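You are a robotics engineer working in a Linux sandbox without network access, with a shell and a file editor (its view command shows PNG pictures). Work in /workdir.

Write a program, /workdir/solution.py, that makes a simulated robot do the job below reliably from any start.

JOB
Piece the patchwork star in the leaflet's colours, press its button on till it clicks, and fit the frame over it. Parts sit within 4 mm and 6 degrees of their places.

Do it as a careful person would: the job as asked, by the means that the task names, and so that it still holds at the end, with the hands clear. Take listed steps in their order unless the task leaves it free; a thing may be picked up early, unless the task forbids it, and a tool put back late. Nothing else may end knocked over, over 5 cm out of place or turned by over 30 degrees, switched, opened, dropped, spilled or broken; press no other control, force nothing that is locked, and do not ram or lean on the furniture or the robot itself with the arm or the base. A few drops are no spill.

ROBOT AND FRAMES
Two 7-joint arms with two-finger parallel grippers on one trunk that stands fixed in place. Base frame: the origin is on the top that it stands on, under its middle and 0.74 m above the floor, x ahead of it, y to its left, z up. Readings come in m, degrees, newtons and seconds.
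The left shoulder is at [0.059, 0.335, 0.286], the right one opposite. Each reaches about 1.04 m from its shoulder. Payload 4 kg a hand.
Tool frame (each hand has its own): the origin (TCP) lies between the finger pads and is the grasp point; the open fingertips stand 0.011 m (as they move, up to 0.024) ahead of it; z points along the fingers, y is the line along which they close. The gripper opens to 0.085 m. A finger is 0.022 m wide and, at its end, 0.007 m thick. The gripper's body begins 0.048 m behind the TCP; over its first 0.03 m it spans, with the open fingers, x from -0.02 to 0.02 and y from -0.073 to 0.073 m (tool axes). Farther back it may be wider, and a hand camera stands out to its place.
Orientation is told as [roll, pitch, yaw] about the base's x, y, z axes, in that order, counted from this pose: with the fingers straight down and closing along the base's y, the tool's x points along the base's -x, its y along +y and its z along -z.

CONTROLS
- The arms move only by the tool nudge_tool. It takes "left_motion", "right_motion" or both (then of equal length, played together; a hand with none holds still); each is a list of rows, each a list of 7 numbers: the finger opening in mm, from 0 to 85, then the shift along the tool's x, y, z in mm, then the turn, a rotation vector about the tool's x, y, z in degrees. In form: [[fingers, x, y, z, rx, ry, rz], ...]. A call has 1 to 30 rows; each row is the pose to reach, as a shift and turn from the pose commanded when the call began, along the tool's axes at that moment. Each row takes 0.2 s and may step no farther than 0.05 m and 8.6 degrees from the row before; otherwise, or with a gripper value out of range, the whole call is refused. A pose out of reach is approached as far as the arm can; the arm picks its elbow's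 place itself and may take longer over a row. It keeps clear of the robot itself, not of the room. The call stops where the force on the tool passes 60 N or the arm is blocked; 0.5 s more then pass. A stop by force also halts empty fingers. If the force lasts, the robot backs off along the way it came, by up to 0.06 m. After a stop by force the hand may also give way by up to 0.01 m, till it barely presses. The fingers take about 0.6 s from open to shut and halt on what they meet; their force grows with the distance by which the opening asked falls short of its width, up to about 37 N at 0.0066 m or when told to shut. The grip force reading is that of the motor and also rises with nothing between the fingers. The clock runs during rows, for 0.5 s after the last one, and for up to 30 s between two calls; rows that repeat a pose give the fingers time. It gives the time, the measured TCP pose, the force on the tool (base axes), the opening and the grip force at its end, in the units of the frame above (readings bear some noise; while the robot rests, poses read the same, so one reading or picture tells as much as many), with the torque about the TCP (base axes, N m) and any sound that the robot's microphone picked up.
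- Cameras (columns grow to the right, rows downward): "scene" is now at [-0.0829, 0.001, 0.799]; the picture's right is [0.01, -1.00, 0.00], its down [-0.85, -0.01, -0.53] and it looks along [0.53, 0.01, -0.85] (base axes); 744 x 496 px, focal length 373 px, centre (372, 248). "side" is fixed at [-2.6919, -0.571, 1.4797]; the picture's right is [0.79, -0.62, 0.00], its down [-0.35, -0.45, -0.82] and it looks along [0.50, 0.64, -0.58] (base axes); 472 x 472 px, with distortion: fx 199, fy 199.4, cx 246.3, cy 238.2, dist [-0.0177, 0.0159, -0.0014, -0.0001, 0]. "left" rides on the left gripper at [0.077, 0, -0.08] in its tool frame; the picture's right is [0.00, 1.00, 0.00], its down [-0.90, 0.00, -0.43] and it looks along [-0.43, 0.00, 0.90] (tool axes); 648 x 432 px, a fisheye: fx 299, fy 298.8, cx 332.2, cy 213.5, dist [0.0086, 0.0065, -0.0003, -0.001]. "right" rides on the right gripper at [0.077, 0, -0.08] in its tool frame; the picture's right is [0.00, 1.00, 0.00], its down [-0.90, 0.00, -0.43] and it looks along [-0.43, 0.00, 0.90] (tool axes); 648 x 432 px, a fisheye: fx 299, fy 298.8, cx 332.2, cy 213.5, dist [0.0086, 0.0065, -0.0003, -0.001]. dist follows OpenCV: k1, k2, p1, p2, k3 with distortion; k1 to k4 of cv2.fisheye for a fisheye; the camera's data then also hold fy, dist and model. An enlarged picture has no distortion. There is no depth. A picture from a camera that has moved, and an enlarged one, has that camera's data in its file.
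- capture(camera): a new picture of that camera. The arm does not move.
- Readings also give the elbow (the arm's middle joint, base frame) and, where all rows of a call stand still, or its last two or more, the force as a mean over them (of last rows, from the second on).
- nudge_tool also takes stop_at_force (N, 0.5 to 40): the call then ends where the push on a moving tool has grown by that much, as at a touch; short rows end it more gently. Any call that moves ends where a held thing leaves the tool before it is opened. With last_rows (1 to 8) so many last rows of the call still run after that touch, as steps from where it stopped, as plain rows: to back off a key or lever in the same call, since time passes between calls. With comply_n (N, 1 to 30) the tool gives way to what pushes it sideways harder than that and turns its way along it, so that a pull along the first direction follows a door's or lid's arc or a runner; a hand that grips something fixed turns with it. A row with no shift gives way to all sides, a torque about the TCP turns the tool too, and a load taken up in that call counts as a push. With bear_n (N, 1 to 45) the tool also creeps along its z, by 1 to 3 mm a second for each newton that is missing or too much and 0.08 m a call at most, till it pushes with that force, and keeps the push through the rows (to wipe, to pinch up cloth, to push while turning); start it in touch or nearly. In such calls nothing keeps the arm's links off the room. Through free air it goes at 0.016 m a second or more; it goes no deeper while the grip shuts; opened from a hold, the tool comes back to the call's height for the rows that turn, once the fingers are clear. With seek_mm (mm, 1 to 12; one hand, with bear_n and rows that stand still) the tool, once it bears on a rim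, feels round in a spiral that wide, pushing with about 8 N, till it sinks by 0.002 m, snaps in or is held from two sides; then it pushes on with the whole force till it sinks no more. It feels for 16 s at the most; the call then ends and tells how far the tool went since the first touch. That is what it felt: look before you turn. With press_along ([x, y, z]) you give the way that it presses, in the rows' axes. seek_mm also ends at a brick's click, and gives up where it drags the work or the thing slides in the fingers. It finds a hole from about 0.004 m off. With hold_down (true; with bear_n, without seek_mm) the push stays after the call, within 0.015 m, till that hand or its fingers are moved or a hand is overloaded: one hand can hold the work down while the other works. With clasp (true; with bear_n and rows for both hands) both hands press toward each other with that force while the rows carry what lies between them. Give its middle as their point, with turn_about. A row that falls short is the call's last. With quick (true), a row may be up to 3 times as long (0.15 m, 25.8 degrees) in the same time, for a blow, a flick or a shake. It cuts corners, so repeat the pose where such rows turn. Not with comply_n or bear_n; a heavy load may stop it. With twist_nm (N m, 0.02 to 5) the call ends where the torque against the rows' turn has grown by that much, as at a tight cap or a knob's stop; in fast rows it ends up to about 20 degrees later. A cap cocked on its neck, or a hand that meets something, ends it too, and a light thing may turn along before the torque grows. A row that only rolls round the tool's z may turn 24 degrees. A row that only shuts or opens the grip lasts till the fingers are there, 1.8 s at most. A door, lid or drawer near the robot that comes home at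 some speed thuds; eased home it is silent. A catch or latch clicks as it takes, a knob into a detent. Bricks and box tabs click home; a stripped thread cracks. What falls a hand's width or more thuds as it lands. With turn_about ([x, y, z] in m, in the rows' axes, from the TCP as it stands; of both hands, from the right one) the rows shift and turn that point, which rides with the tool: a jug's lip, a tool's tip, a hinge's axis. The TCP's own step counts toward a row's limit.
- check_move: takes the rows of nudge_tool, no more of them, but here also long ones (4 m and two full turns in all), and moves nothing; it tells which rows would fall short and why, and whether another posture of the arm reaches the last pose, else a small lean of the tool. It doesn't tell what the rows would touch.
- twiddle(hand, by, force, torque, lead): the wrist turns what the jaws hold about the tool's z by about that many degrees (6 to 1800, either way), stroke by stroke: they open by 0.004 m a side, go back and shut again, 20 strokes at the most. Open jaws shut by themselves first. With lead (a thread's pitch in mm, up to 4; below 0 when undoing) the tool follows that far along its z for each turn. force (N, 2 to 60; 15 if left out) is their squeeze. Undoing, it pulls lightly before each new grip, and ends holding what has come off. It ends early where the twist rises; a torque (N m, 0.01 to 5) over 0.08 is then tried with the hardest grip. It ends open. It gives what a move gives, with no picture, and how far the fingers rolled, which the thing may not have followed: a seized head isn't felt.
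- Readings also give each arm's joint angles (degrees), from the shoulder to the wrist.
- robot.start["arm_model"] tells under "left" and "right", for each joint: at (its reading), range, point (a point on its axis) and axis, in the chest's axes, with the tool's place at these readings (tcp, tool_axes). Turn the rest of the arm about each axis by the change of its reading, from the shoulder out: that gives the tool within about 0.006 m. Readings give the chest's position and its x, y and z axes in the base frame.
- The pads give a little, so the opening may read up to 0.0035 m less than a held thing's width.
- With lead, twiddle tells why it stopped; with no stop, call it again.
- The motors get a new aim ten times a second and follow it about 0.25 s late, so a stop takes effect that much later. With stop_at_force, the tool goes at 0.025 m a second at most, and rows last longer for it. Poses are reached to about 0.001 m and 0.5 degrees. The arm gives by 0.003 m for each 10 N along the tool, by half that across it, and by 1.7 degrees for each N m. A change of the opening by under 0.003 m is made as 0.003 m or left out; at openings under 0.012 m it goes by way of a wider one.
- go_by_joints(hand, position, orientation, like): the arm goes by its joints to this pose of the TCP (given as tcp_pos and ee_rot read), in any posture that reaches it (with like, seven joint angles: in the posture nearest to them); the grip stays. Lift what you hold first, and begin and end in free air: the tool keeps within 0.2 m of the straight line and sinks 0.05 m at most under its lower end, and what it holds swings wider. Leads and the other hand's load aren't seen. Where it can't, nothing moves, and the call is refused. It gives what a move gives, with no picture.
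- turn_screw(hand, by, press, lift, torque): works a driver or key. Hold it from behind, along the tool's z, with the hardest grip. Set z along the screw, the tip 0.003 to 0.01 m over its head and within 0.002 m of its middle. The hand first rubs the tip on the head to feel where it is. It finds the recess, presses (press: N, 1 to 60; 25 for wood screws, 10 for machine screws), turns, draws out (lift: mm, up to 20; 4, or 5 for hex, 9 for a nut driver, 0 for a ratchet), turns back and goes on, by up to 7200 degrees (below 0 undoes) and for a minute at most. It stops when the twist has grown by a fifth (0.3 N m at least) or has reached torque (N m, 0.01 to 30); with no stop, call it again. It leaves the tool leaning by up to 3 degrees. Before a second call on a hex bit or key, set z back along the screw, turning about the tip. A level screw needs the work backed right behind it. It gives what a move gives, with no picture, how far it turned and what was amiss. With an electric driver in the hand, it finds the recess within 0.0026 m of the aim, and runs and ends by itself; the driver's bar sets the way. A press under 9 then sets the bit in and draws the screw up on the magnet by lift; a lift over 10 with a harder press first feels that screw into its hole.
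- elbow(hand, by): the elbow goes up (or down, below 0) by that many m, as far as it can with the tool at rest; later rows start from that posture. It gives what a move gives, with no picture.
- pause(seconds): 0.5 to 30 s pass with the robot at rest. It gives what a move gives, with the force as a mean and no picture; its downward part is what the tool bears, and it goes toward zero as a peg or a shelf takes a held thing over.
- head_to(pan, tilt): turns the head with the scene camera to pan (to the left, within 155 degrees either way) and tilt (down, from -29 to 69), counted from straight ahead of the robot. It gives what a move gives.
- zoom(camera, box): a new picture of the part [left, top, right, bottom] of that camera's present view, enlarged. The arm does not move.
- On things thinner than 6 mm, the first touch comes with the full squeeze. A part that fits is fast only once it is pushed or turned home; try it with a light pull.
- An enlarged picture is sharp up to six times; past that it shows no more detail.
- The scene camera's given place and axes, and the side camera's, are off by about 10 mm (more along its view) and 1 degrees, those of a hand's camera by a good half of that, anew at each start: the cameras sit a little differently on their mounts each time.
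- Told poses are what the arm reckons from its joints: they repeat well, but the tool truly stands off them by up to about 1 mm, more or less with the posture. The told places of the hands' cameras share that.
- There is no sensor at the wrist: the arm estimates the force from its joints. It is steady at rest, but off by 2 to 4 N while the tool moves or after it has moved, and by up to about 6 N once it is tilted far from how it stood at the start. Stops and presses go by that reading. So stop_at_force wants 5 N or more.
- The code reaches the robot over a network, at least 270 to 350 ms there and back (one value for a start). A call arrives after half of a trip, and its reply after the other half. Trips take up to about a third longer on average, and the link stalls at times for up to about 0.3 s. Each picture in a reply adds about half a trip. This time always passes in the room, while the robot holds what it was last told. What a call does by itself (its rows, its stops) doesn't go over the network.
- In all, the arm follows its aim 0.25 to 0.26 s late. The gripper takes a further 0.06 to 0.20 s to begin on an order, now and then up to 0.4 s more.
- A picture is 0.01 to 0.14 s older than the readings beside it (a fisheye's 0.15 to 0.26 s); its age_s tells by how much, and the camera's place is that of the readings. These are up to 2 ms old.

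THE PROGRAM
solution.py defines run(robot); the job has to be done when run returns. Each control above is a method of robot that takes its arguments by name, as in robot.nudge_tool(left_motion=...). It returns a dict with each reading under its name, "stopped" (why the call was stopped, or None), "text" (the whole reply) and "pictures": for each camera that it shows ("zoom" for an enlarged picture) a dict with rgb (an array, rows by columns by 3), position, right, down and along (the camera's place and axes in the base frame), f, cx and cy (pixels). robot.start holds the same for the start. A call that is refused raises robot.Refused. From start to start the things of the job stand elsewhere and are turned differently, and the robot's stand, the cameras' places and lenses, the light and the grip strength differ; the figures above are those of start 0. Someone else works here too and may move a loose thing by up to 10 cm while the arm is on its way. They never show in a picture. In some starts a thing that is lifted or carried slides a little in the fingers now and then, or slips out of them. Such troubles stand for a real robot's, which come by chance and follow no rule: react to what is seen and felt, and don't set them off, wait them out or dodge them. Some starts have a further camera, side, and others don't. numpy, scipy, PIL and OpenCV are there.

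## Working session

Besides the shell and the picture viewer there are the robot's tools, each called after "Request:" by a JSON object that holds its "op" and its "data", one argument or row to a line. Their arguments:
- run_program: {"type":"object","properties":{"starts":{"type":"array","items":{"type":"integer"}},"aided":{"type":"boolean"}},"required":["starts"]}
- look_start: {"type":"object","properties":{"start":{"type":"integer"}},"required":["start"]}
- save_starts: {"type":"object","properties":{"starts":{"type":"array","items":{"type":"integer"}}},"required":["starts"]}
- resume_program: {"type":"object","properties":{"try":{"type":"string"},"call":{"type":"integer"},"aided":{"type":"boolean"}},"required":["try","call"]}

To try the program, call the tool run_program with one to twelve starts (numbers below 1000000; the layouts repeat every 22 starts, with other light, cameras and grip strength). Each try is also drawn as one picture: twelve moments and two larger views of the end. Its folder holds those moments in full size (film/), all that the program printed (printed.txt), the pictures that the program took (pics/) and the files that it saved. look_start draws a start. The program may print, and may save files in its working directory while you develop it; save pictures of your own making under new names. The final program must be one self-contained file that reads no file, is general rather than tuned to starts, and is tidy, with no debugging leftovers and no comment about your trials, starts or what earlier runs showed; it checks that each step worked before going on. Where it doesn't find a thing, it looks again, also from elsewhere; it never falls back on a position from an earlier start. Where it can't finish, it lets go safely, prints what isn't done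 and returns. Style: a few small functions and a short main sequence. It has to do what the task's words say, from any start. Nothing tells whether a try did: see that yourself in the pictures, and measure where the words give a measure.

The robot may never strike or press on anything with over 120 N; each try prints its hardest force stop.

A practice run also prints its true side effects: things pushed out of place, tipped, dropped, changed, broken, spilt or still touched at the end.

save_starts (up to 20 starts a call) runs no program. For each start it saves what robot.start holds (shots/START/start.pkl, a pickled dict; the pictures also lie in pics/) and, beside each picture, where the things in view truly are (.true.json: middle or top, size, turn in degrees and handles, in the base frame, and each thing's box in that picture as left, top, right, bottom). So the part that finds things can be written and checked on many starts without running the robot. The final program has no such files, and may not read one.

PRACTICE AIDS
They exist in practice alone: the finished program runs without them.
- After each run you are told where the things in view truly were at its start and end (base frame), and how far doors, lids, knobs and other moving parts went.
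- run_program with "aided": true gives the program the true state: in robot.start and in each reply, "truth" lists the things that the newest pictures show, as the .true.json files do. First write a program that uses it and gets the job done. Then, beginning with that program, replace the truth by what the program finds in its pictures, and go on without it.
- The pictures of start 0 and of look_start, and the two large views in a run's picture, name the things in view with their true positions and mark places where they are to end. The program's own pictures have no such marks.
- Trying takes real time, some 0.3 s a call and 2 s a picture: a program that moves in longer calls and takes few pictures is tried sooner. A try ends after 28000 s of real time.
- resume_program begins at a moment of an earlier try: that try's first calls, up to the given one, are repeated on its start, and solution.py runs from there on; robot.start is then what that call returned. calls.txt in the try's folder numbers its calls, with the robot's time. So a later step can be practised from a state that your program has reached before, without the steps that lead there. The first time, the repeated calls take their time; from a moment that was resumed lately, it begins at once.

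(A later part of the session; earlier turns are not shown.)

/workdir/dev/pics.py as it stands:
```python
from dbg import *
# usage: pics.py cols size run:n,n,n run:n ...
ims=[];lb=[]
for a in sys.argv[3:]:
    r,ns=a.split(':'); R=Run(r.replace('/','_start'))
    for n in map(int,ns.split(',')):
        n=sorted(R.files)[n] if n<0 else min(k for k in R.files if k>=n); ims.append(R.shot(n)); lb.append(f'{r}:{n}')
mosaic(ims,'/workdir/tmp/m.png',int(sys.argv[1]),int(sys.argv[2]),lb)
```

Request:
{"op": "run_program", "data": {
  "starts": [0,4,6,7,8,9,10,11,12,13,14,19]
}}

```text
start 0: the program ran to its end; ended at 153 s after 81 calls; force stops 0; side effects: star triangle is still touched; picture: runs/015_start0/film.png
truly, at the start (base frame, m): cream square patch middle [0.127, -0.12, 0.019], turned 45.0 degrees; cream square patch middle [0.184, -0.064, 0.019], turned 45.0 degrees; cream square patch middle [0.24, -0.007, 0.019], turned 45.0 degrees; cream square patch middle [0.297, 0.049, 0.019], turned 45.0 degrees; pink triangle patch middle [0.715, 0.104, 0.019], turned 45.0 degrees; pink triangle patch middle [0.763, 0.152, 0.019], turned 45.0 degrees; pink triangle patch middle [0.811, 0.2, 0.019], turned 45.0 degrees; pink triangle patch middle [0.859, 0.248, 0.019], turned 45.0 degrees; red diamond patch middle [0.35, -0.227, 0.019], turned 135.0 degrees; blue diamond patch middle [0.209, -0.187, 0.019], turned 135.0 degrees; orange diamond patch middle [0.361, -0.035, 0.019], turned 135.0 degrees; green diamond patch middle [0.401, -0.176, 0.019], turned 135.0 degrees; red diamond patch middle [0.31, -0.086, 0.019], turned 135.0 degrees; blue diamond patch middle [0.452, -0.125, 0.019], turned 135.0 degrees; orange diamond patch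 middle [0.299, -0.278, 0.019], turned 135.0 degrees; green diamond patch middle [0.26, -0.136, 0.019], turned 135.0 degrees
truly, at the end (base frame, m): cream square patch middle [0.562, 0.089, 0.031], turned 135.0 degrees; cream square patch middle [0.477, 0.004, 0.031], turned 44.0 degrees; cream square patch middle [0.393, 0.089, 0.031], turned 46.0 degrees; cream square patch middle [0.497, 0.154, 0.031], turned 43.0 degrees; pink triangle patch middle [0.631, 0.265, 0.07], turned 45.0 degrees; pink triangle patch middle [0.763, 0.152, 0.019], turned 45.0 degrees; pink triangle patch middle [0.811, 0.2, 0.019], turned 45.0 degrees; pink triangle patch middle [0.859, 0.248, 0.019], turned 45.0 degrees; red diamond patch middle [0.35, -0.227, 0.019], turned 135.0 degrees; blue diamond patch middle [0.209, -0.187, 0.019], turned 135.0 degrees; orange diamond patch middle [0.361, -0.035, 0.019], turned 135.0 degrees; green diamond patch middle [0.401, -0.176, 0.019], turned 135.0 degrees; red diamond patch middle [0.31, -0.086, 0.019], turned 135.0 degrees; blue diamond patch middle [0.452, -0.125, 0.019], turned 135.0 degrees; orange diamond patch middle [0.299, -0.278, 0.019], turned 135.0 degrees; green diamond patch middle [0.26, -0.136, 0.019], turned 135.0 degrees
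#80 Trouble: the pink triangle does not go in
CRASH 0, in run
    take_stock(bench)
    ~~~~~~~~~~^^^^^^^
  File "solution.py", line 894, in take_stock
    let_go(bench)
    ~~~~~~^^^^^^^
  File "solution.py", line 888, in let_go
    lower(bench, goal)
    ~~~~~^^^^^^^^^^^^^
  File "solution.py", line 831, in lower
    raise Trouble(f"the {bench.load} sits too deep in the fingers")
<run_path>.Trouble: the pink triangle sits too deep in the fingers
 | real 216 cpu 24

start 4: the program ran to its end; ended at 349 s after 164 calls; force stops 0; side effects: none; picture: runs/015_start4/film.png
truly, at the start (base frame, m): cream square patch middle [0.127, -0.12, 0.019], turned 45.0 degrees; cream square patch middle [0.184, -0.064, 0.019], turned 45.0 degrees; cream square patch middle [0.24, -0.007, 0.019], turned 45.0 degrees; cream square patch middle [0.297, 0.049, 0.019], turned 45.0 degrees; pink triangle patch middle [0.715, 0.104, 0.019], turned 45.0 degrees; pink triangle patch middle [0.763, 0.152, 0.019], turned 45.0 degrees; pink triangle patch middle [0.811, 0.2, 0.019], turned 45.0 degrees; pink triangle patch middle [0.859, 0.248, 0.019], turned 45.0 degrees; red diamond patch middle [0.35, -0.227, 0.019], turned 135.0 degrees; blue diamond patch middle [0.209, -0.187, 0.019], turned 135.0 degrees; orange diamond patch middle [0.361, -0.035, 0.019], turned 135.0 degrees; green diamond patch middle [0.401, -0.176, 0.019], turned 135.0 degrees; red diamond patch middle [0.31, -0.086, 0.019], turned 135.0 degrees; blue diamond patch middle [0.452, -0.125, 0.019], turned 135.0 degrees; orange diamond patch middle [0.299, -0.278, 0.019], turned 135.0 degrees; green diamond patch middle [0.26, -0.136, 0.019], turned 135.0 degrees
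truly, at the end (base frame, m): cream square patch middle [0.562, 0.089, 0.031], turned 135.0 degrees; cream square patch middle [0.478, 0.004, 0.031], turned 44.0 degrees; cream square patch middle [0.392, 0.089, 0.031], turned 45.0 degrees; cream square patch middle [0.477, 0.174, 0.031], turned 45.0 degrees; pink triangle patch middle [0.525, 0.136, 0.031], turned 44.0 degrees; pink triangle patch middle [0.432, 0.133, 0.031], turned 135.0 degrees; pink triangle patch middle [0.431, 0.04, 0.031], turned -132.0 degrees; pink triangle patch middle [0.524, 0.046, 0.031], turned -50.0 degrees; red diamond patch middle [0.35, -0.227, 0.019], turned 135.0 degrees; blue diamond patch middle [0.209, -0.187, 0.019], turned 135.0 degrees; orange diamond patch middle [0.361, -0.035, 0.019], turned 135.0 degrees; green diamond patch middle [0.401, -0.176, 0.019], turned 135.0 degrees; red diamond patch middle [0.31, -0.086, 0.019], turned 135.0 degrees; blue diamond patch middle [0.452, -0.125, 0.019], turned 135.0 degrees; orange diamond patch middle [0.299, -0.278, 0.019], turned 135.0 degrees; green diamond patch middle [0.26, -0.136, 0.019], turned 135.0 degrees
#122 Trouble: the pink triangle is not in its place
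#132 Trouble: the fingers cannot get at the pink triangle
#142 Trouble: the fingers cannot get at the pink triangle
#152 Trouble: the fingers cannot get at the pink triangle
#164 Not done: pink triangle, red diamond, blue diamond, orange diamond, green diamond, red diamond, blue diamond,  | real 487 cpu 85

start 6: the program ran to its end; ended at 446 s after 259 calls; force stops 0; side effects: none; picture: runs/015_start6/film.png
truly, at the start (base frame, m): cream square patch middle [0.127, -0.12, 0.019], turned 45.0 degrees; cream square patch middle [0.184, -0.064, 0.019], turned 45.0 degrees; cream square patch middle [0.24, -0.007, 0.019], turned 45.0 degrees; cream square patch middle [0.297, 0.049, 0.019], turned 45.0 degrees; pink triangle patch middle [0.715, 0.104, 0.019], turned 45.0 degrees; pink triangle patch middle [0.763, 0.152, 0.019], turned 45.0 degrees; pink triangle patch middle [0.811, 0.2, 0.019], turned 45.0 degrees; pink triangle patch middle [0.859, 0.248, 0.019], turned 45.0 degrees; red diamond patch middle [0.35, -0.227, 0.019], turned 135.0 degrees; blue diamond patch middle [0.209, -0.187, 0.019], turned 135.0 degrees; orange diamond patch middle [0.361, -0.035, 0.019], turned 135.0 degrees; green diamond patch middle [0.401, -0.176, 0.019], turned 135.0 degrees; red diamond patch middle [0.31, -0.086, 0.019], turned 135.0 degrees; blue diamond patch middle [0.452, -0.125, 0.019], turned 135.0 degrees; orange diamond patch middle [0.299, -0.278, 0.019], turned 135.0 degrees; green diamond patch middle [0.26, -0.136, 0.019], turned 135.0 degrees
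truly, at the end (base frame, m): cream square patch middle [0.563, 0.089, 0.031], turned 134.0 degrees; cream square patch middle [0.477, 0.004, 0.031], turned 46.0 degrees; cream square patch middle [0.391, 0.089, 0.031], turned 45.0 degrees; cream square patch middle [0.477, 0.174, 0.031], turned 45.0 degrees; pink triangle patch middle [0.525, 0.137, 0.031], turned 46.0 degrees; pink triangle patch middle [0.429, 0.137, 0.031], turned 135.0 degrees; pink triangle patch middle [0.429, 0.041, 0.031], turned -135.0 degrees; pink triangle patch middle [0.527, 0.041, 0.031], turned -45.0 degrees; red diamond patch middle [0.458, 0.047, 0.031], turned 70.0 degrees; blue diamond patch middle [0.494, 0.046, 0.031], turned 113.0 degrees; orange diamond patch middle [0.434, 0.107, 0.031], turned 158.0 degrees; green diamond patch middle [0.434, 0.072, 0.031], turned -157.0 degrees; red diamond patch middle [0.495, 0.131, 0.031], turned -112.0 degrees; blue diamond patch middle [0.46, 0.131, 0.031], turned 113.0 degrees; orange diamond patch middle [0.52, 0.071, 0.031], turned 158.0 degrees; green diamond patch middle [0.52, 0.106, 0.031], turned -157.0 degrees
 | real 616 cpu 37

start 7: the program ran to its end; ended at 531 s after 294 calls; force stops 0; side effects: none; picture: runs/015_start7/film.png
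truly, at the start (base frame, m): cream square patch middle [0.127, -0.12, 0.019], turned 45.0 degrees; cream square patch middle [0.184, -0.064, 0.019], turned 45.0 degrees; cream square patch middle [0.24, -0.007, 0.019], turned 45.0 degrees; cream square patch middle [0.297, 0.049, 0.019], turned 45.0 degrees; pink triangle patch middle [0.715, 0.104, 0.019], turned 45.0 degrees; pink triangle patch middle [0.763, 0.152, 0.019], turned 45.0 degrees; pink triangle patch middle [0.811, 0.2, 0.019], turned 45.0 degrees; pink triangle patch middle [0.859, 0.248, 0.019], turned 45.0 degrees; red diamond patch middle [0.35, -0.227, 0.019], turned 135.0 degrees; blue diamond patch middle [0.209, -0.187, 0.019], turned 135.0 degrees; orange diamond patch middle [0.361, -0.035, 0.019], turned 135.0 degrees; green diamond patch middle [0.401, -0.176, 0.019], turned 135.0 degrees; red diamond patch middle [0.31, -0.086, 0.019], turned 135.0 degrees; blue diamond patch middle [0.452, -0.125, 0.019], turned 135.0 degrees; orange diamond patch middle [0.299, -0.278, 0.019], turned 135.0 degrees; green diamond patch middle [0.26, -0.136, 0.019], turned 135.0 degrees
truly, at the end (base frame, m): cream square patch middle [0.562, 0.089, 0.031], turned 135.0 degrees; cream square patch middle [0.476, 0.003, 0.031], turned 45.0 degrees; cream square patch middle [0.391, 0.088, 0.031], turned 45.0 degrees; cream square patch middle [0.477, 0.173, 0.031], turned 45.0 degrees; pink triangle patch middle [0.525, 0.136, 0.031], turned 45.0 degrees; pink triangle patch middle [0.429, 0.136, 0.031], turned 135.0 degrees; pink triangle patch middle [0.429, 0.04, 0.031], turned -135.0 degrees; pink triangle patch middle [0.525, 0.041, 0.031], turned -45.0 degrees; red diamond patch middle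 [0.459, 0.046, 0.031], turned 67.0 degrees; blue diamond patch middle [0.494, 0.045, 0.031], turned 113.0 degrees; orange diamond patch middle [0.434, 0.106, 0.031], turned 158.0 degrees; green diamond patch middle [0.433, 0.069, 0.031], turned -158.0 degrees; red diamond patch middle [0.494, 0.131, 0.031], turned -113.0 degrees; blue diamond patch middle [0.459, 0.131, 0.031], turned 112.0 degrees; orange diamond patch middle [0.519, 0.071, 0.031], turned 158.0 degrees; green diamond patch middle [0.52, 0.106, 0.031], turned -158.0 degrees
#33 Trouble: the cream square is not where it was seen
#75 Trouble: stopped in row 4 (left hand): the held thing left the tool; the commanded pose is now the measured on
#260 Trouble: stopped in row 7 (left hand): the held thing left the tool; the commanded pose is now the measured on
#280 Trouble: the brass button is not where it was seen
#294 Not done: brass button, brown frame | real 699 cpu 75

start 8: the program ran to its end; ended at 457 s after 210 calls; force stops 0; side effects: none; picture: runs/015_start8/film.png
truly, at the start (base frame, m): cream square patch middle [0.425, -0.345, 0.019], turned 90.0 degrees; cream square patch middle [0.425, -0.265, 0.019], turned 90.0 degrees; cream square patch middle [0.425, -0.185, 0.019], turned 90.0 degrees; cream square patch middle [0.425, -0.105, 0.019], turned 90.0 degrees; pink triangle patch middle [0.682, 0.229, 0.019], turned 90.0 degrees; pink triangle patch middle [0.682, 0.297, 0.019], turned 90.0 degrees; pink triangle patch middle [0.682, 0.365, 0.019], turned 90.0 degrees; pink triangle patch middle [0.682, 0.433, 0.019], turned 90.0 degrees; red diamond patch middle [0.658, -0.263, 0.019], turned 180.0 degrees; blue diamond patch middle [0.53, -0.335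, 0.019], turned 180.0 degrees; orange diamond patch middle [0.53, -0.119, 0.019], turned 180.0 degrees; green diamond patch middle [0.658, -0.191, 0.019], turned 180.0 degrees; red diamond patch middle [0.53, -0.191, 0.019], turned 180.0 degrees; blue diamond patch middle [0.658, -0.119, 0.019], turned 180.0 degrees; orange diamond patch middle [0.658, -0.335, 0.019], turned 180.0 degrees; green diamond patch middle [0.53, -0.263, 0.019], turned 180.0 degrees
truly, at the end (base frame, m): cream square patch middle [0.586, 0.109, 0.031], turned 90.0 degrees; cream square patch middle [0.586, -0.008, 0.031], turned 89.0 degrees; cream square patch middle [0.464, -0.011, 0.031], turned 90.0 degrees; cream square patch middle [0.464, 0.11, 0.031], turned 90.0 degrees; pink triangle patch middle [0.526, 0.117, 0.031], turned 91.0 degrees; pink triangle patch middle [0.458, 0.05, 0.031], turned -179.0 degrees; pink triangle patch middle [0.525, -0.014, 0.031], turned -90.0 degrees; pink triangle patch middle [0.593, 0.05, 0.031], turned 0.0 degrees; red diamond patch middle [0.658, -0.263, 0.019], turned -180.0 degrees; blue diamond patch middle [0.53, -0.335, 0.019], turned -180.0 degrees; orange diamond patch middle [0.53, -0.119, 0.019], turned -180.0 degrees; green diamond patch middle [0.658, -0.191, 0.019], turned -180.0 degrees; red diamond patch middle [0.509, 0.092, 0.031], turned 117.0 degrees; blue diamond patch middle [0.51, 0.037, 0.038], turned 89.0 degrees; orange diamond patch middle [0.658, -0.335, 0.019], turned -180.0 degrees; green diamond patch middle [0.53, -0.263, 0.019], turned -180.0 degrees
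#62 Trouble: the fingers have missed the cream square
#104 Trouble: stopped in row 7 (left hand): the held thing left the tool; the commanded pose is now the measured on
#120 Trouble: stopped in row 5 (left hand): the force on the tool changed by as much as was asked; the commanded po
#196 Trouble: stopped in row 12 (right hand): the held thing left the tool; the commanded pose is now the measured 
#210 Not done: blue diamond, orange diamond, green diamond, red diamond, blue diamond, orange diamond, green diamon | real 577 cpu 87

start 9: the program ran to its end; ended at 523 s after 294 calls; force stops 0; side effects: none; picture: runs/015_start9/film.png
truly, at the start (base frame, m): cream square patch middle [0.127, -0.12, 0.019], turned 45.0 degrees; cream square patch middle [0.184, -0.064, 0.019], turned 45.0 degrees; cream square patch middle [0.24, -0.007, 0.019], turned 45.0 degrees; cream square patch middle [0.297, 0.049, 0.019], turned 45.0 degrees; pink triangle patch middle [0.715, 0.104, 0.019], turned 45.0 degrees; pink triangle patch middle [0.763, 0.152, 0.019], turned 45.0 degrees; pink triangle patch middle [0.811, 0.2, 0.019], turned 45.0 degrees; pink triangle patch middle [0.859, 0.248, 0.019], turned 45.0 degrees; red diamond patch middle [0.35, -0.227, 0.019], turned 135.0 degrees; blue diamond patch middle [0.209, -0.187, 0.019], turned 135.0 degrees; orange diamond patch middle [0.361, -0.035, 0.019], turned 135.0 degrees; green diamond patch middle [0.401, -0.176, 0.019], turned 135.0 degrees; red diamond patch middle [0.31, -0.086, 0.019], turned 135.0 degrees; blue diamond patch middle [0.452, -0.125, 0.019], turned 135.0 degrees; orange diamond patch middle [0.299, -0.278, 0.019], turned 135.0 degrees; green diamond patch middle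 [0.26, -0.136, 0.019], turned 135.0 degrees
truly, at the end (base frame, m): cream square patch middle [0.563, 0.089, 0.031], turned 135.0 degrees; cream square patch middle [0.477, 0.003, 0.031], turned 45.0 degrees; cream square patch middle [0.391, 0.089, 0.031], turned 45.0 degrees; cream square patch middle [0.477, 0.175, 0.031], turned 45.0 degrees; pink triangle patch middle [0.525, 0.137, 0.031], turned 45.0 degrees; pink triangle patch middle [0.429, 0.137, 0.031], turned 135.0 degrees; pink triangle patch middle [0.43, 0.041, 0.031], turned -135.0 degrees; pink triangle patch middle [0.526, 0.041, 0.031], turned -45.0 degrees; red diamond patch middle [0.46, 0.045, 0.031], turned 68.0 degrees; blue diamond patch middle [0.495, 0.046, 0.031], turned 113.0 degrees; orange diamond patch middle [0.434, 0.107, 0.031], turned 158.0 degrees; green diamond patch middle [0.434, 0.072, 0.031], turned -158.0 degrees; red diamond patch middle [0.495, 0.133, 0.031], turned -112.0 degrees; blue diamond patch middle [0.461, 0.132, 0.031], turned 114.0 degrees; orange diamond patch middle [0.521, 0.071, 0.031], turned 158.0 degrees; green diamond patch middle [0.52, 0.107, 0.031], turned -158.0 degrees
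#246 Trouble: the brown frame is not where it was seen
#258 Trouble: the brown frame is not where it was seen
#270 Trouble: the brown frame is not where it was seen
#282 Trouble: the brown frame is not where it was seen
#294 Not done: brown frame | real 682 cpu 46

start 10: the program ran to its end; ended at 531 s after 298 calls; force stops 0; side effects: none; picture: runs/015_start10/film.png
truly, at the start (base frame, m): cream square patch middle [0.127, -0.12, 0.019], turned 45.0 degrees; cream square patch middle [0.184, -0.064, 0.019], turned 45.0 degrees; cream square patch middle [0.24, -0.007, 0.019], turned 45.0 degrees; cream square patch middle [0.297, 0.049, 0.019], turned 45.0 degrees; pink triangle patch middle [0.715, 0.104, 0.019], turned 45.0 degrees; pink triangle patch middle [0.763, 0.152, 0.019], turned 45.0 degrees; pink triangle patch middle [0.811, 0.2, 0.019], turned 45.0 degrees; pink triangle patch middle [0.859, 0.248, 0.019], turned 45.0 degrees; red diamond patch middle [0.35, -0.227, 0.019], turned 135.0 degrees; blue diamond patch middle [0.209, -0.187, 0.019], turned 135.0 degrees; orange diamond patch middle [0.361, -0.035, 0.019], turned 135.0 degrees; green diamond patch middle [0.401, -0.176, 0.019], turned 135.0 degrees; red diamond patch middle [0.31, -0.086, 0.019], turned 135.0 degrees; blue diamond patch middle [0.452, -0.125, 0.019], turned 135.0 degrees; orange diamond patch middle [0.299, -0.278, 0.019], turned 135.0 degrees; green diamond patch middle [0.26, -0.136, 0.019], turned 135.0 degrees
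truly, at the end (base frame, m): cream square patch middle [0.563, 0.089, 0.031], turned 135.0 degrees; cream square patch middle [0.478, 0.003, 0.031], turned 45.0 degrees; cream square patch middle [0.392, 0.089, 0.031], turned 45.0 degrees; cream square patch middle [0.478, 0.175, 0.031], turned 45.0 degrees; pink triangle patch middle [0.525, 0.137, 0.031], turned 45.0 degrees; pink triangle patch middle [0.43, 0.136, 0.031], turned 134.0 degrees; pink triangle patch middle [0.43, 0.041, 0.031], turned -135.0 degrees; pink triangle patch middle [0.527, 0.041, 0.031], turned -45.0 degrees; red diamond patch middle [0.459, 0.047, 0.031], turned 67.0 degrees; blue diamond patch middle [0.496, 0.046, 0.031], turned 112.0 degrees; orange diamond patch middle [0.435, 0.107, 0.031], turned 157.0 degrees; green diamond patch middle [0.434, 0.072, 0.031], turned -157.0 degrees; red diamond patch middle [0.495, 0.13, 0.031], turned -113.0 degrees; blue diamond patch middle [0.46, 0.131, 0.031], turned 112.0 degrees; orange diamond patch middle [0.52, 0.071, 0.031], turned 157.0 degrees; green diamond patch middle [0.521, 0.106, 0.031], turned -158.0 degrees
#88 Trouble: the fingers have missed the pink triangle
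#225 Trouble: the orange diamond does not go in | real 729 cpu 58

start 11: the program ran to its end; ended at 570 s after 330 calls; force stops 0; side effects: none; picture: runs/015_start11/film.png
truly, at the start (base frame, m): cream square patch middle [0.127, -0.12, 0.019], turned 45.0 degrees; cream square patch middle [0.184, -0.064, 0.019], turned 45.0 degrees; cream square patch middle [0.24, -0.007, 0.019], turned 45.0 degrees; cream square patch middle [0.297, 0.049, 0.019], turned 45.0 degrees; pink triangle patch middle [0.715, 0.104, 0.019], turned 45.0 degrees; pink triangle patch middle [0.763, 0.152, 0.019], turned 45.0 degrees; pink triangle patch middle [0.811, 0.2, 0.019], turned 45.0 degrees; pink triangle patch middle [0.859, 0.248, 0.019], turned 45.0 degrees; red diamond patch middle [0.35, -0.227, 0.019], turned 135.0 degrees; blue diamond patch middle [0.209, -0.187, 0.019], turned 135.0 degrees; orange diamond patch middle [0.361, -0.035, 0.019], turned 135.0 degrees; green diamond patch middle [0.401, -0.176, 0.019], turned 135.0 degrees; red diamond patch middle [0.31, -0.086, 0.019], turned 135.0 degrees; blue diamond patch middle [0.452, -0.125, 0.019], turned 135.0 degrees; orange diamond patch middle [0.299, -0.278, 0.019], turned 135.0 degrees; green diamond patch middle [0.26, -0.136, 0.019], turned 135.0 degrees
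truly, at the end (base frame, m): cream square patch middle [0.563, 0.088, 0.031], turned 135.0 degrees; cream square patch middle [0.478, 0.003, 0.031], turned 45.0 degrees; cream square patch middle [0.392, 0.089, 0.031], turned 45.0 degrees; cream square patch middle [0.477, 0.175, 0.031], turned 45.0 degrees; pink triangle patch middle [0.526, 0.137, 0.031], turned 45.0 degrees; pink triangle patch middle [0.43, 0.136, 0.031], turned 135.0 degrees; pink triangle patch middle [0.431, 0.039, 0.031], turned -136.0 degrees; pink triangle patch middle [0.527, 0.041, 0.031], turned -45.0 degrees; red diamond patch middle [0.461, 0.046, 0.031], turned 67.0 degrees; blue diamond patch middle [0.496, 0.046, 0.031], turned 113.0 degrees; orange diamond patch middle [0.436, 0.106, 0.031], turned 158.0 degrees; green diamond patch middle [0.436, 0.07, 0.031], turned -158.0 degrees; red diamond patch middle [0.496, 0.131, 0.031], turned -112.0 degrees; blue diamond patch middle [0.461, 0.13, 0.031], turned 113.0 degrees; orange diamond patch middle [0.521, 0.071, 0.031], turned 157.0 degrees; green diamond patch middle [0.521, 0.107, 0.031], turned -157.0 degrees
#252 Trouble: the tray has moved
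#273 Trouble: the tray has moved
#294 Trouble: the tray has moved
#315 Trouble: the tray has moved
#330 Not done: brown frame | real 771 cpu 48

start 12: the program ran to its end; ended at 546 s after 306 calls; force stops 0; side effects: none; picture: runs/015_start12/film.png
truly, at the start (base frame, m): cream square patch middle [0.127, -0.12, 0.019], turned 45.0 degrees; cream square patch middle [0.184, -0.064, 0.019], turned 45.0 degrees; cream square patch middle [0.24, -0.007, 0.019], turned 45.0 degrees; cream square patch middle [0.297, 0.049, 0.019], turned 45.0 degrees; pink triangle patch middle [0.715, 0.104, 0.019], turned 45.0 degrees; pink triangle patch middle [0.763, 0.152, 0.019], turned 45.0 degrees; pink triangle patch middle [0.811, 0.2, 0.019], turned 45.0 degrees; pink triangle patch middle [0.859, 0.248, 0.019], turned 45.0 degrees; red diamond patch middle [0.35, -0.227, 0.019], turned 135.0 degrees; blue diamond patch middle [0.209, -0.187, 0.019], turned 135.0 degrees; orange diamond patch middle [0.361, -0.035, 0.019], turned 135.0 degrees; green diamond patch middle [0.401, -0.176, 0.019], turned 135.0 degrees; red diamond patch middle [0.31, -0.086, 0.019], turned 135.0 degrees; blue diamond patch middle [0.452, -0.125, 0.019], turned 135.0 degrees; orange diamond patch middle [0.299, -0.278, 0.019], turned 135.0 degrees; green diamond patch middle [0.26, -0.136, 0.019], turned 135.0 degrees
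truly, at the end (base frame, m): cream square patch middle [0.563, 0.089, 0.031], turned 134.0 degrees; cream square patch middle [0.478, 0.004, 0.031], turned 44.0 degrees; cream square patch middle [0.392, 0.09, 0.031], turned 45.0 degrees; cream square patch middle [0.477, 0.175, 0.031], turned 45.0 degrees; pink triangle patch middle [0.527, 0.136, 0.031], turned 45.0 degrees; pink triangle patch middle [0.429, 0.137, 0.031], turned 135.0 degrees; pink triangle patch middle [0.428, 0.041, 0.031], turned -136.0 degrees; pink triangle patch middle [0.526, 0.04, 0.031], turned -45.0 degrees; red diamond patch middle [0.458, 0.047, 0.031], turned 68.0 degrees; blue diamond patch middle [0.496, 0.046, 0.031], turned 112.0 degrees; orange diamond patch middle [0.435, 0.106, 0.031], turned 157.0 degrees; green diamond patch middle [0.434, 0.072, 0.031], turned -157.0 degrees; red diamond patch middle [0.496, 0.131, 0.031], turned -113.0 degrees; blue diamond patch middle [0.46, 0.131, 0.031], turned 113.0 degrees; orange diamond patch middle [0.52, 0.072, 0.031], turned 157.0 degrees; green diamond patch middle [0.521, 0.106, 0.031], turned -158.0 degrees
#132 Trouble: the red diamond does not go in
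#220 Trouble: the blue diamond does not go in | real 748 cpu 54

start 13: the program ran to its end; ended at 446 s after 259 calls; force stops 0; side effects: none; picture: runs/015_start13/film.png
truly, at the start (base frame, m): cream square patch middle [0.127, -0.12, 0.019], turned 45.0 degrees; cream square patch middle [0.184, -0.064, 0.019], turned 45.0 degrees; cream square patch middle [0.24, -0.007, 0.019], turned 45.0 degrees; cream square patch middle [0.297, 0.049, 0.019], turned 45.0 degrees; pink triangle patch middle [0.715, 0.104, 0.019], turned 45.0 degrees; pink triangle patch middle [0.763, 0.152, 0.019], turned 45.0 degrees; pink triangle patch middle [0.811, 0.2, 0.019], turned 45.0 degrees; pink triangle patch middle [0.859, 0.248, 0.019], turned 45.0 degrees; red diamond patch middle [0.35, -0.227, 0.019], turned 135.0 degrees; blue diamond patch middle [0.209, -0.187, 0.019], turned 135.0 degrees; orange diamond patch middle [0.361, -0.035, 0.019], turned 135.0 degrees; green diamond patch middle [0.401, -0.176, 0.019], turned 135.0 degrees; red diamond patch middle [0.31, -0.086, 0.019], turned 135.0 degrees; blue diamond patch middle [0.452, -0.125, 0.019], turned 135.0 degrees; orange diamond patch middle [0.299, -0.278, 0.019], turned 135.0 degrees; green diamond patch middle [0.26, -0.136, 0.019], turned 135.0 degrees
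truly, at the end (base frame, m): cream square patch middle [0.563, 0.088, 0.031], turned 134.0 degrees; cream square patch middle [0.476, 0.003, 0.031], turned 45.0 degrees; cream square patch middle [0.391, 0.089, 0.031], turned 45.0 degrees; cream square patch middle [0.477, 0.174, 0.031], turned 45.0 degrees; pink triangle patch middle [0.525, 0.137, 0.031], turned 45.0 degrees; pink triangle patch middle [0.429, 0.136, 0.031], turned 135.0 degrees; pink triangle patch middle [0.429, 0.04, 0.031], turned -135.0 degrees; pink triangle patch middle [0.526, 0.041, 0.031], turned -46.0 degrees; red diamond patch middle [0.459, 0.046, 0.031], turned 67.0 degrees; blue diamond patch middle [0.496, 0.045, 0.031], turned 113.0 degrees; orange diamond patch middle [0.434, 0.106, 0.031], turned 158.0 degrees; green diamond patch middle [0.434, 0.07, 0.031], turned -157.0 degrees; red diamond patch middle [0.495, 0.132, 0.031], turned -113.0 degrees; blue diamond patch middle [0.459, 0.13, 0.031], turned 113.0 degrees; orange diamond patch middle [0.519, 0.07, 0.031], turned 157.0 degrees; green diamond patch middle [0.52, 0.106, 0.031], turned -158.0 degrees
 | real 617 cpu 37

start 14: the program ran to its end; ended at 591 s after 326 calls; force stops 0; side effects: none; picture: runs/015_start14/film.png
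truly, at the start (base frame, m): cream square patch middle [0.127, -0.12, 0.019], turned 45.0 degrees; cream square patch middle [0.184, -0.064, 0.019], turned 45.0 degrees; cream square patch middle [0.24, -0.007, 0.019], turned 45.0 degrees; cream square patch middle [0.297, 0.049, 0.019], turned 45.0 degrees; pink triangle patch middle [0.715, 0.104, 0.019], turned 45.0 degrees; pink triangle patch middle [0.763, 0.152, 0.019], turned 45.0 degrees; pink triangle patch middle [0.811, 0.2, 0.019], turned 45.0 degrees; pink triangle patch middle [0.859, 0.248, 0.019], turned 45.0 degrees; red diamond patch middle [0.35, -0.227, 0.019], turned 135.0 degrees; blue diamond patch middle [0.209, -0.187, 0.019], turned 135.0 degrees; orange diamond patch middle [0.361, -0.035, 0.019], turned 135.0 degrees; green diamond patch middle [0.401, -0.176, 0.019], turned 135.0 degrees; red diamond patch middle [0.31, -0.086, 0.019], turned 135.0 degrees; blue diamond patch middle [0.452, -0.125, 0.019], turned 135.0 degrees; orange diamond patch middle [0.299, -0.278, 0.019], turned 135.0 degrees; green diamond patch middle [0.26, -0.136, 0.019], turned 135.0 degrees
truly, at the end (base frame, m): cream square patch middle [0.563, 0.087, 0.031], turned 135.0 degrees; cream square patch middle [0.478, 0.002, 0.031], turned 45.0 degrees; cream square patch middle [0.392, 0.088, 0.031], turned 46.0 degrees; cream square patch middle [0.478, 0.173, 0.031], turned 45.0 degrees; pink triangle patch middle [0.526, 0.135, 0.031], turned 45.0 degrees; pink triangle patch middle [0.428, 0.136, 0.031], turned 135.0 degrees; pink triangle patch middle [0.431, 0.039, 0.031], turned -136.0 degrees; pink triangle patch middle [0.526, 0.041, 0.031], turned -45.0 degrees; red diamond patch middle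 [0.461, 0.045, 0.031], turned 67.0 degrees; blue diamond patch middle [0.496, 0.045, 0.031], turned 113.0 degrees; orange diamond patch middle [0.436, 0.106, 0.031], turned 157.0 degrees; green diamond patch middle [0.436, 0.069, 0.031], turned -158.0 degrees; red diamond patch middle [0.496, 0.132, 0.031], turned -112.0 degrees; blue diamond patch middle [0.46, 0.131, 0.031], turned 112.0 degrees; orange diamond patch middle [0.52, 0.07, 0.031], turned 158.0 degrees; green diamond patch middle [0.52, 0.105, 0.031], turned -157.0 degrees
#48 Trouble: stopped in row 6 (left hand): the force on the tool changed by as much as was asked; the commanded po
#267 Trouble: the tray has moved
#288 Trouble: the tray has moved
#311 Trouble: the brown frame does not go in
#326 Not done: brown frame | real 816 cpu 61

start 19: the program ran to its end; ended at 18 s after 8 calls; force stops 0; side effects: none; picture: runs/015_start19/film.png
truly, at the start (base frame, m): cream square patch middle [0.425, -0.445, 0.019], turned 90.0 degrees; cream square patch middle [0.425, -0.365, 0.019], turned 90.0 degrees; cream square patch middle [0.425, -0.285, 0.019], turned 90.0 degrees; cream square patch middle [0.425, -0.205, 0.019], turned 90.0 degrees; pink triangle patch middle [0.682, 0.129, 0.019], turned 90.0 degrees; pink triangle patch middle [0.682, 0.197, 0.019], turned 90.0 degrees; pink triangle patch middle [0.682, 0.265, 0.019], turned 90.0 degrees; pink triangle patch middle [0.682, 0.333, 0.019], turned 90.0 degrees; red diamond patch middle [0.658, -0.363, 0.019], turned 180.0 degrees; blue diamond patch middle [0.53, -0.435, 0.019], turned 180.0 degrees; orange diamond patch middle [0.53, -0.219, 0.019], turned 180.0 degrees; green diamond patch middle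 [0.658, -0.291, 0.019], turned 180.0 degrees; red diamond patch middle [0.53, -0.291, 0.019], turned 180.0 degrees; blue diamond patch middle [0.658, -0.219, 0.019], turned 180.0 degrees; orange diamond patch middle [0.658, -0.435, 0.019], turned 180.0 degrees; green diamond patch middle [0.53, -0.363, 0.019], turned 180.0 degrees
truly, at the end (base frame, m): cream square patch middle [0.425, -0.445, 0.019], turned 90.0 degrees; cream square patch middle [0.425, -0.365, 0.019], turned 90.0 degrees; cream square patch middle [0.425, -0.285, 0.019], turned 90.0 degrees; cream square patch middle [0.425, -0.205, 0.019], turned 90.0 degrees; pink triangle patch middle [0.682, 0.129, 0.019], turned 90.0 degrees; pink triangle patch middle [0.682, 0.197, 0.019], turned 90.0 degrees; pink triangle patch middle [0.682, 0.265, 0.019], turned 90.0 degrees; pink triangle patch middle [0.682, 0.333, 0.019], turned 90.0 degrees; red diamond patch middle [0.658, -0.363, 0.019], turned 180.0 degrees; blue diamond patch middle [0.53, -0.435, 0.019], turned 180.0 degrees; orange diamond patch middle [0.53, -0.219, 0.019], turned 180.0 degrees; green diamond patch middle [0.658, -0.291, 0.019], turned 180.0 degrees; red diamond patch middle [0.53, -0.291, 0.019], turned 180.0 degrees; blue diamond patch middle [0.658, -0.219, 0.019], turned 180.0 degrees; orange diamond patch middle [0.658, -0.435, 0.019], turned 180.0 degrees; green diamond patch middle [0.53, -0.363, 0.019], turned 180.0 degrees
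CRASH  ~~~~~~~~~^^^^^^
  File "solution.py", line 953, in calibrate
    _cal(b); a=b.arm; _log('mount',a.side,_l(a.mount[:3,3]-TOLD_MOUNT[:3,3]),np.round(turn_of(inv(TOLD_MOUNT)@a.mount),2),'tray',_l(b.tray.middle))
    ~~~~^^^
  File "solution.py", line 630, in calibrate
    raise Trouble(f"the {arm.side} camera does not show its fingers")
<run_path>.Trouble: the right camera does not show its fingers
 | real 17 cpu 2
```

```bash
cd /workdir
for s in 7:31:34 8:57:63 8:115:121 10:84:89 14:44:49 9:244:247; do IFS=: read a b c <<< $s; echo "== $a"; ./show 015/$a $b $c | cut -c1-150; done
```

```text
== 7
#31 fit misfit cream square s=0.81 [475.8 172.9 21.3] yaw 44.6 tilt 0.6 d [-1.6 0.0 -0.0 0.6 0.0 -0.1]
#32 t68.4 l n8 g65 [240.2 -6.9 95.0] [0.1 0.2 135.0] F [1.2 1.0 2.0] gap 65.3 OFF [-0.2 -0.5 -0.3][-0.2 -0.1 -0.0]
#33 fit measure cream square s=0.29 [277.6 24.8 9.3] yaw -6.0 tilt 0.0 d [2.1 3.6 0.0 0.0 0.0 -6.0]
#33 fit measure cream square s=0.23 [281.6 16.5 21.3] yaw 1.0 tilt 0.0 d [6.0 2.8 0.0 0.0 0.0 1.0]
#33 fit measure cream square s=0.22 [276.8 6.2 41.3] yaw 0.4 tilt 0.0 d [1.2 6.2 0.0 0.0 0.0 0.4]
#33 fit measure cream square s=0.30 [239.7 -2.5 9.2] yaw 44.7 tilt 0.0 d [2.3 3.2 0.0 0.0 0.0 -0.3]
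>> Trouble: the cream square is not where it was seen
#34 t70.7 l n2 g73 [240.5 -6.7 94.9] [0.1 0.2 135.0] F [1.3 1.0 2.0] gap 73.1 OFF [0.2 -0.1 -0.3][-0.1 -0.0 -0.0]
== 8
#57 fit misfit cream square s=0.71 [586.0 -8.3 20.2] yaw -90.7 tilt 0.3 d [-2.4 0.5 -1.1 0.1 0.3 -0.8]
#58 t118.6 l n10 g65 [424.8 -338.3 94.1] [0.2 16.0 90.0] F [0.5 1.3 1.6] gap 65.3 OFF [-0.3 0.1 0.1][0.0 0.2 -0.1]
#59 fit measure cream square s=0.73 [425.3 -345.2 9.4] yaw 0.0 tilt 0.0 d [0.0 1.2 0.0 0.0 0.0 0.0]
#59 fit measure cream square s=0.46 [423.8 -346.5 21.4] yaw 0.0 tilt 0.0 d [-2.8 3.8 0.0 0.0 0.0 0.0]
#59 fit measure cream square s=0.33 [431.7 -348.5 41.4] yaw 0.0 tilt 0.0 d [0.1 1.7 0.0 0.0 0.0 0.0]
#59 fit measure cream square s=0.75 [425.4 -345.2 9.2] yaw 0.0 tilt 0.0 d [0.2 -1.0 0.0 0.0 0.0 0.0]
#60 t121.8 l n3 g65 [425.6 -336.1 58.8] [0.1 24.1 89.9] F [0.2 2.4 2.0] gap 65.3 OFF [0.3 0.5 0.3][-0.1 0.1 -0.2]
#61 t123.8 l n6 g65 [425.0 -336.4 40.0] [0.1 24.1 89.9] F [-0.6 0.4 2.2] gap 65.3 OFF [-0.3 0.2 -0.5][-0.1 0.1 -0.2]
#62 t125.5 l n2 g41 [425.0 -336.5 40.4] [0.1 24.1 89.9] F [-0.5 0.4 2.2] gap 41.2 OFF [-0.2 0.1 0.0][-0.1 0.1 -0.1]
>> Trouble: the fingers have missed the cream square
#63 t127.0 l n2 g49 [425.0 -336.5 40.4] [0.1 24.1 89.9] F [-0.5 0.4 2.2] gap 49.3 OFF [-0.2 0.1 0.0][-0.1 0.1 -0.1]
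== 8
#115 t248.0 l n14 g40 [634.2 208.5 93.5] [0.0 -8.0 -135.1] F [-1.5 0.6 0.0] gap 40.9 OFF [0.2 0.3 -1.0][0.0 -0.0 -0.1]
#116 fit measure pink triangle s=0.76 [632.2 207.5 8.9] yaw 138.0 tilt 0.0 d [0.8 -0.7 0.0 0.0 0.0 3.0]
#116 fit measure pink triangle s=0.54 [636.0 209.3 20.9] yaw 138.1 tilt 0.0 d [-0.7 4.3 0.0 0.0 0.0 3.1]
#116 fit measure pink triangle s=0.40 [642.8 212.6 40.9] yaw 138.1 tilt 0.0 d [-4.6 6.4 0.0 0.0 0.0 8.1]
#116 fit measure pink triangle s=0.75 [632.2 207.5 8.9] yaw 138.0 tilt 0.0 d [0.8 -1.5 0.0 0.0 0.0 3.0]
#117 t255.2 l n25 g40 [636.4 212.1 92.4] [0.0 15.9 48.0] F [0.1 1.0 -0.5] gap 40.9 OFF [-0.1 -0.2 -1.1][0.1 -0.1 -0.0]
#118 fit measure pink triangle s=0.69 [632.7 207.7 8.9] yaw 138.0 tilt 0.0 d [0.7 -0.5 0.0 0.0 0.0 3.0]
#118 fit measure pink triangle s=0.54 [633.6 206.2 20.9] yaw 138.1 tilt 0.0 d [-0.1 -4.5 0.0 0.0 0.0 3.1]
#118 fit measure pink triangle s=0.37 [624.8 203.1 40.9] yaw 138.0 tilt 0.0 d [5.1 -3.6 0.0 0.0 0.0 8.0]
#118 fit measure pink triangle s=0.68 [632.6 207.7 8.9] yaw 138.0 tilt 0.0 d [-0.2 -0.4 0.0 0.0 0.0 0.0]
#119 t257.9 l n2 g40 [637.0 212.2 61.3] [0.0 15.9 48.1] F [-1.6 1.8 -0.7] gap 40.9 OFF [0.1 -0.3 0.1][0.1 -0.1 0.1]
#120 t259.7 l n6 g40 [637.8 211.8 53.7] [0.0 15.8 48.1] F [0.0 0.9 -0.1] gap 40.9 FORCE row 5 OFF [0.0 0.0 0.0][-0.0 -0.0 -0.0]
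>> Trouble: FORCE row 5 
#121 t261.1 l n2 g49 [637.0 212.5 54.1] [0.0 15.9 48.1] F [1.6 0.1 1.3] gap 48.7 OFF [-0.8 0.7 0.4][-0.1 0.1 0.0]
== 10
#84 t155.2 l n7 g50 [760.1 155.3 94.7] [-0.1 8.0 135.0] F [-1.0 -0.7 0.0] gap 49.9 OFF [-0.3 -0.3 0.1][0.1 -0.1 0.0]
#85 fit measure pink triangle s=0.71 [763.2 153.5 8.9] yaw 45.2 tilt 0.0 d [1.4 -0.2 0.0 0.0 0.0 0.2]
#85 fit measure pink triangle s=0.52 [763.3 151.7 20.9] yaw 45.3 tilt 0.0 d [0.3 3.7 0.0 0.0 0.0 0.3]
#85 fit measure pink triangle s=0.34 [774.6 137.9 40.9] yaw 45.2 tilt 0.0 d [0.2 -1.6 0.0 0.0 0.0 0.2]
#85 fit measure pink triangle s=0.71 [763.2 153.5 8.9] yaw 45.2 tilt 0.0 d [0.5 -0.2 0.0 0.0 0.0 0.2]
#86 t157.9 l n2 g50 [760.9 156.2 61.7] [-0.1 8.1 135.1] F [-0.5 -1.1 1.5] gap 49.9 OFF [-0.0 0.4 -0.2][-0.0 -0.1 -0.1]
#87 t159.9 l n6 g50 [761.0 155.9 44.1] [-0.1 8.1 135.0] F [-0.6 -0.6 1.8] gap 49.9 OFF [0.1 0.1 0.2][-0.0 -0.1 -0.2]
#88 t161.6 l n2 g26 [761.0 155.8 44.3] [-0.1 8.1 135.0] F [-0.6 -0.7 1.6] gap 26.0 OFF [0.1 -0.0 0.4][-0.0 -0.1 -0.2]
>> Trouble: the fingers have missed the pink triangle
#89 t162.9 l n2 g34 [761.0 155.8 44.2] [-0.1 8.1 135.0] F [-0.7 -0.7 1.8] gap 34.1 OFF [0.1 -0.0 0.3][-0.0 -0.1 -0.2]
== 14
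#44 fit misfit cream square s=0.77 [392.5 88.1 21.3] yaw 137.6 tilt 0.7 d [-0.5 -0.1 0.0 0.2 -0.7 2.6]
#45 t92.9 l n7 g65 [183.4 -62.7 95.2] [-0.2 0.1 135.0] F [-0.6 -0.7 -0.2] gap 65.2 OFF [-0.6 -0.1 -0.1][0.1 -0.2 0.0]
#46 fit measure cream square s=0.75 [184.4 -63.7 9.3] yaw 45.0 tilt 0.0 d [0.1 -2.0 0.0 0.0 0.0 -0.0]
#46 fit measure cream square s=0.44 [188.8 -64.8 21.3] yaw 44.9 tilt 0.0 d [4.2 3.0 0.0 0.0 0.0 -0.1]
#46 fit measure cream square s=0.31 [194.6 -80.4 41.3] yaw 45.0 tilt 0.0 d [-0.1 1.1 0.0 0.0 0.0 0.0]
#46 fit measure cream square s=0.73 [184.4 -63.7 9.2] yaw 44.9 tilt 0.0 d [-0.5 -1.0 0.0 0.0 0.0 -0.1]
#47 t95.1 l n2 g65 [184.1 -62.8 60.9] [-0.1 0.0 134.9] F [0.0 0.5 -2.0] gap 65.2 OFF [-0.3 0.9 0.5][0.1 -0.1 -0.1]
#48 t97.3 l n6 g65 [184.5 -63.3 46.2] [-0.5 0.1 135.0] F [-1.0 -1.0 0.0] gap 65.2 FORCE row 6 OFF [0.0 0.0 0.0][-0.0 0.0 -0.0]
>> Trouble: FORCE row 6 
#49 t98.7 l n2 g73 [184.6 -63.2 46.1] [-0.5 0.1 135.0] F [-0.3 -0.8 -1.4] gap 73.2 OFF [0.1 0.1 -0.1][0.0 -0.0 -0.0]
== 9
#244 t425.2 l n2 g60 [476.5 88.4 96.0] [0.1 0.0 179.8] F [-2.3 0.5 -0.2] gap 59.9 OFF [0.4 -0.5 0.2][-0.1 0.0 -0.1]
#245 t428.1 l n9 g44 [599.2 378.8 102.0] [-0.2 -0.2 -135.2] F [-1.4 0.9 1.0] gap 44.0 OFF [-0.2 0.2 -0.3][0.0 0.3 -0.2]
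#246 fit measure brown frame s=0.41 [660.5 314.1 9.8] yaw 44.9 tilt 0.0 d [-0.2 -5.3 0.0 0.0 0.0 -0.1]
#246 fit measure brown frame s=0.28 [671.6 322.5 21.8] yaw 44.9 tilt 0.0 d [5.1 -7.2 0.0 0.0 0.0 -0.1]
#246 fit measure brown frame s=0.48 [664.8 309.7 9.4] yaw 44.7 tilt 0.0 d [-2.5 1.2 0.0 0.0 0.0 -0.3]
>> Trouble: the brown frame is not where it was seen
#247 t430.7 l n2 g52 [599.1 378.5 102.1] [-0.2 -0.2 -134.7] F [-0.7 0.3 1.2] gap 52.1 OFF [-0.3 -0.2 -0.1][-0.0 0.2 0.4]
```

```bash
cd /workdir && ./py pics.py 4 400 015/7:33,41 015/8:59,72 015/10:85,94 015/14:46,58 015/9:246,252 015/19:6,8
```

```text
(no output)
```

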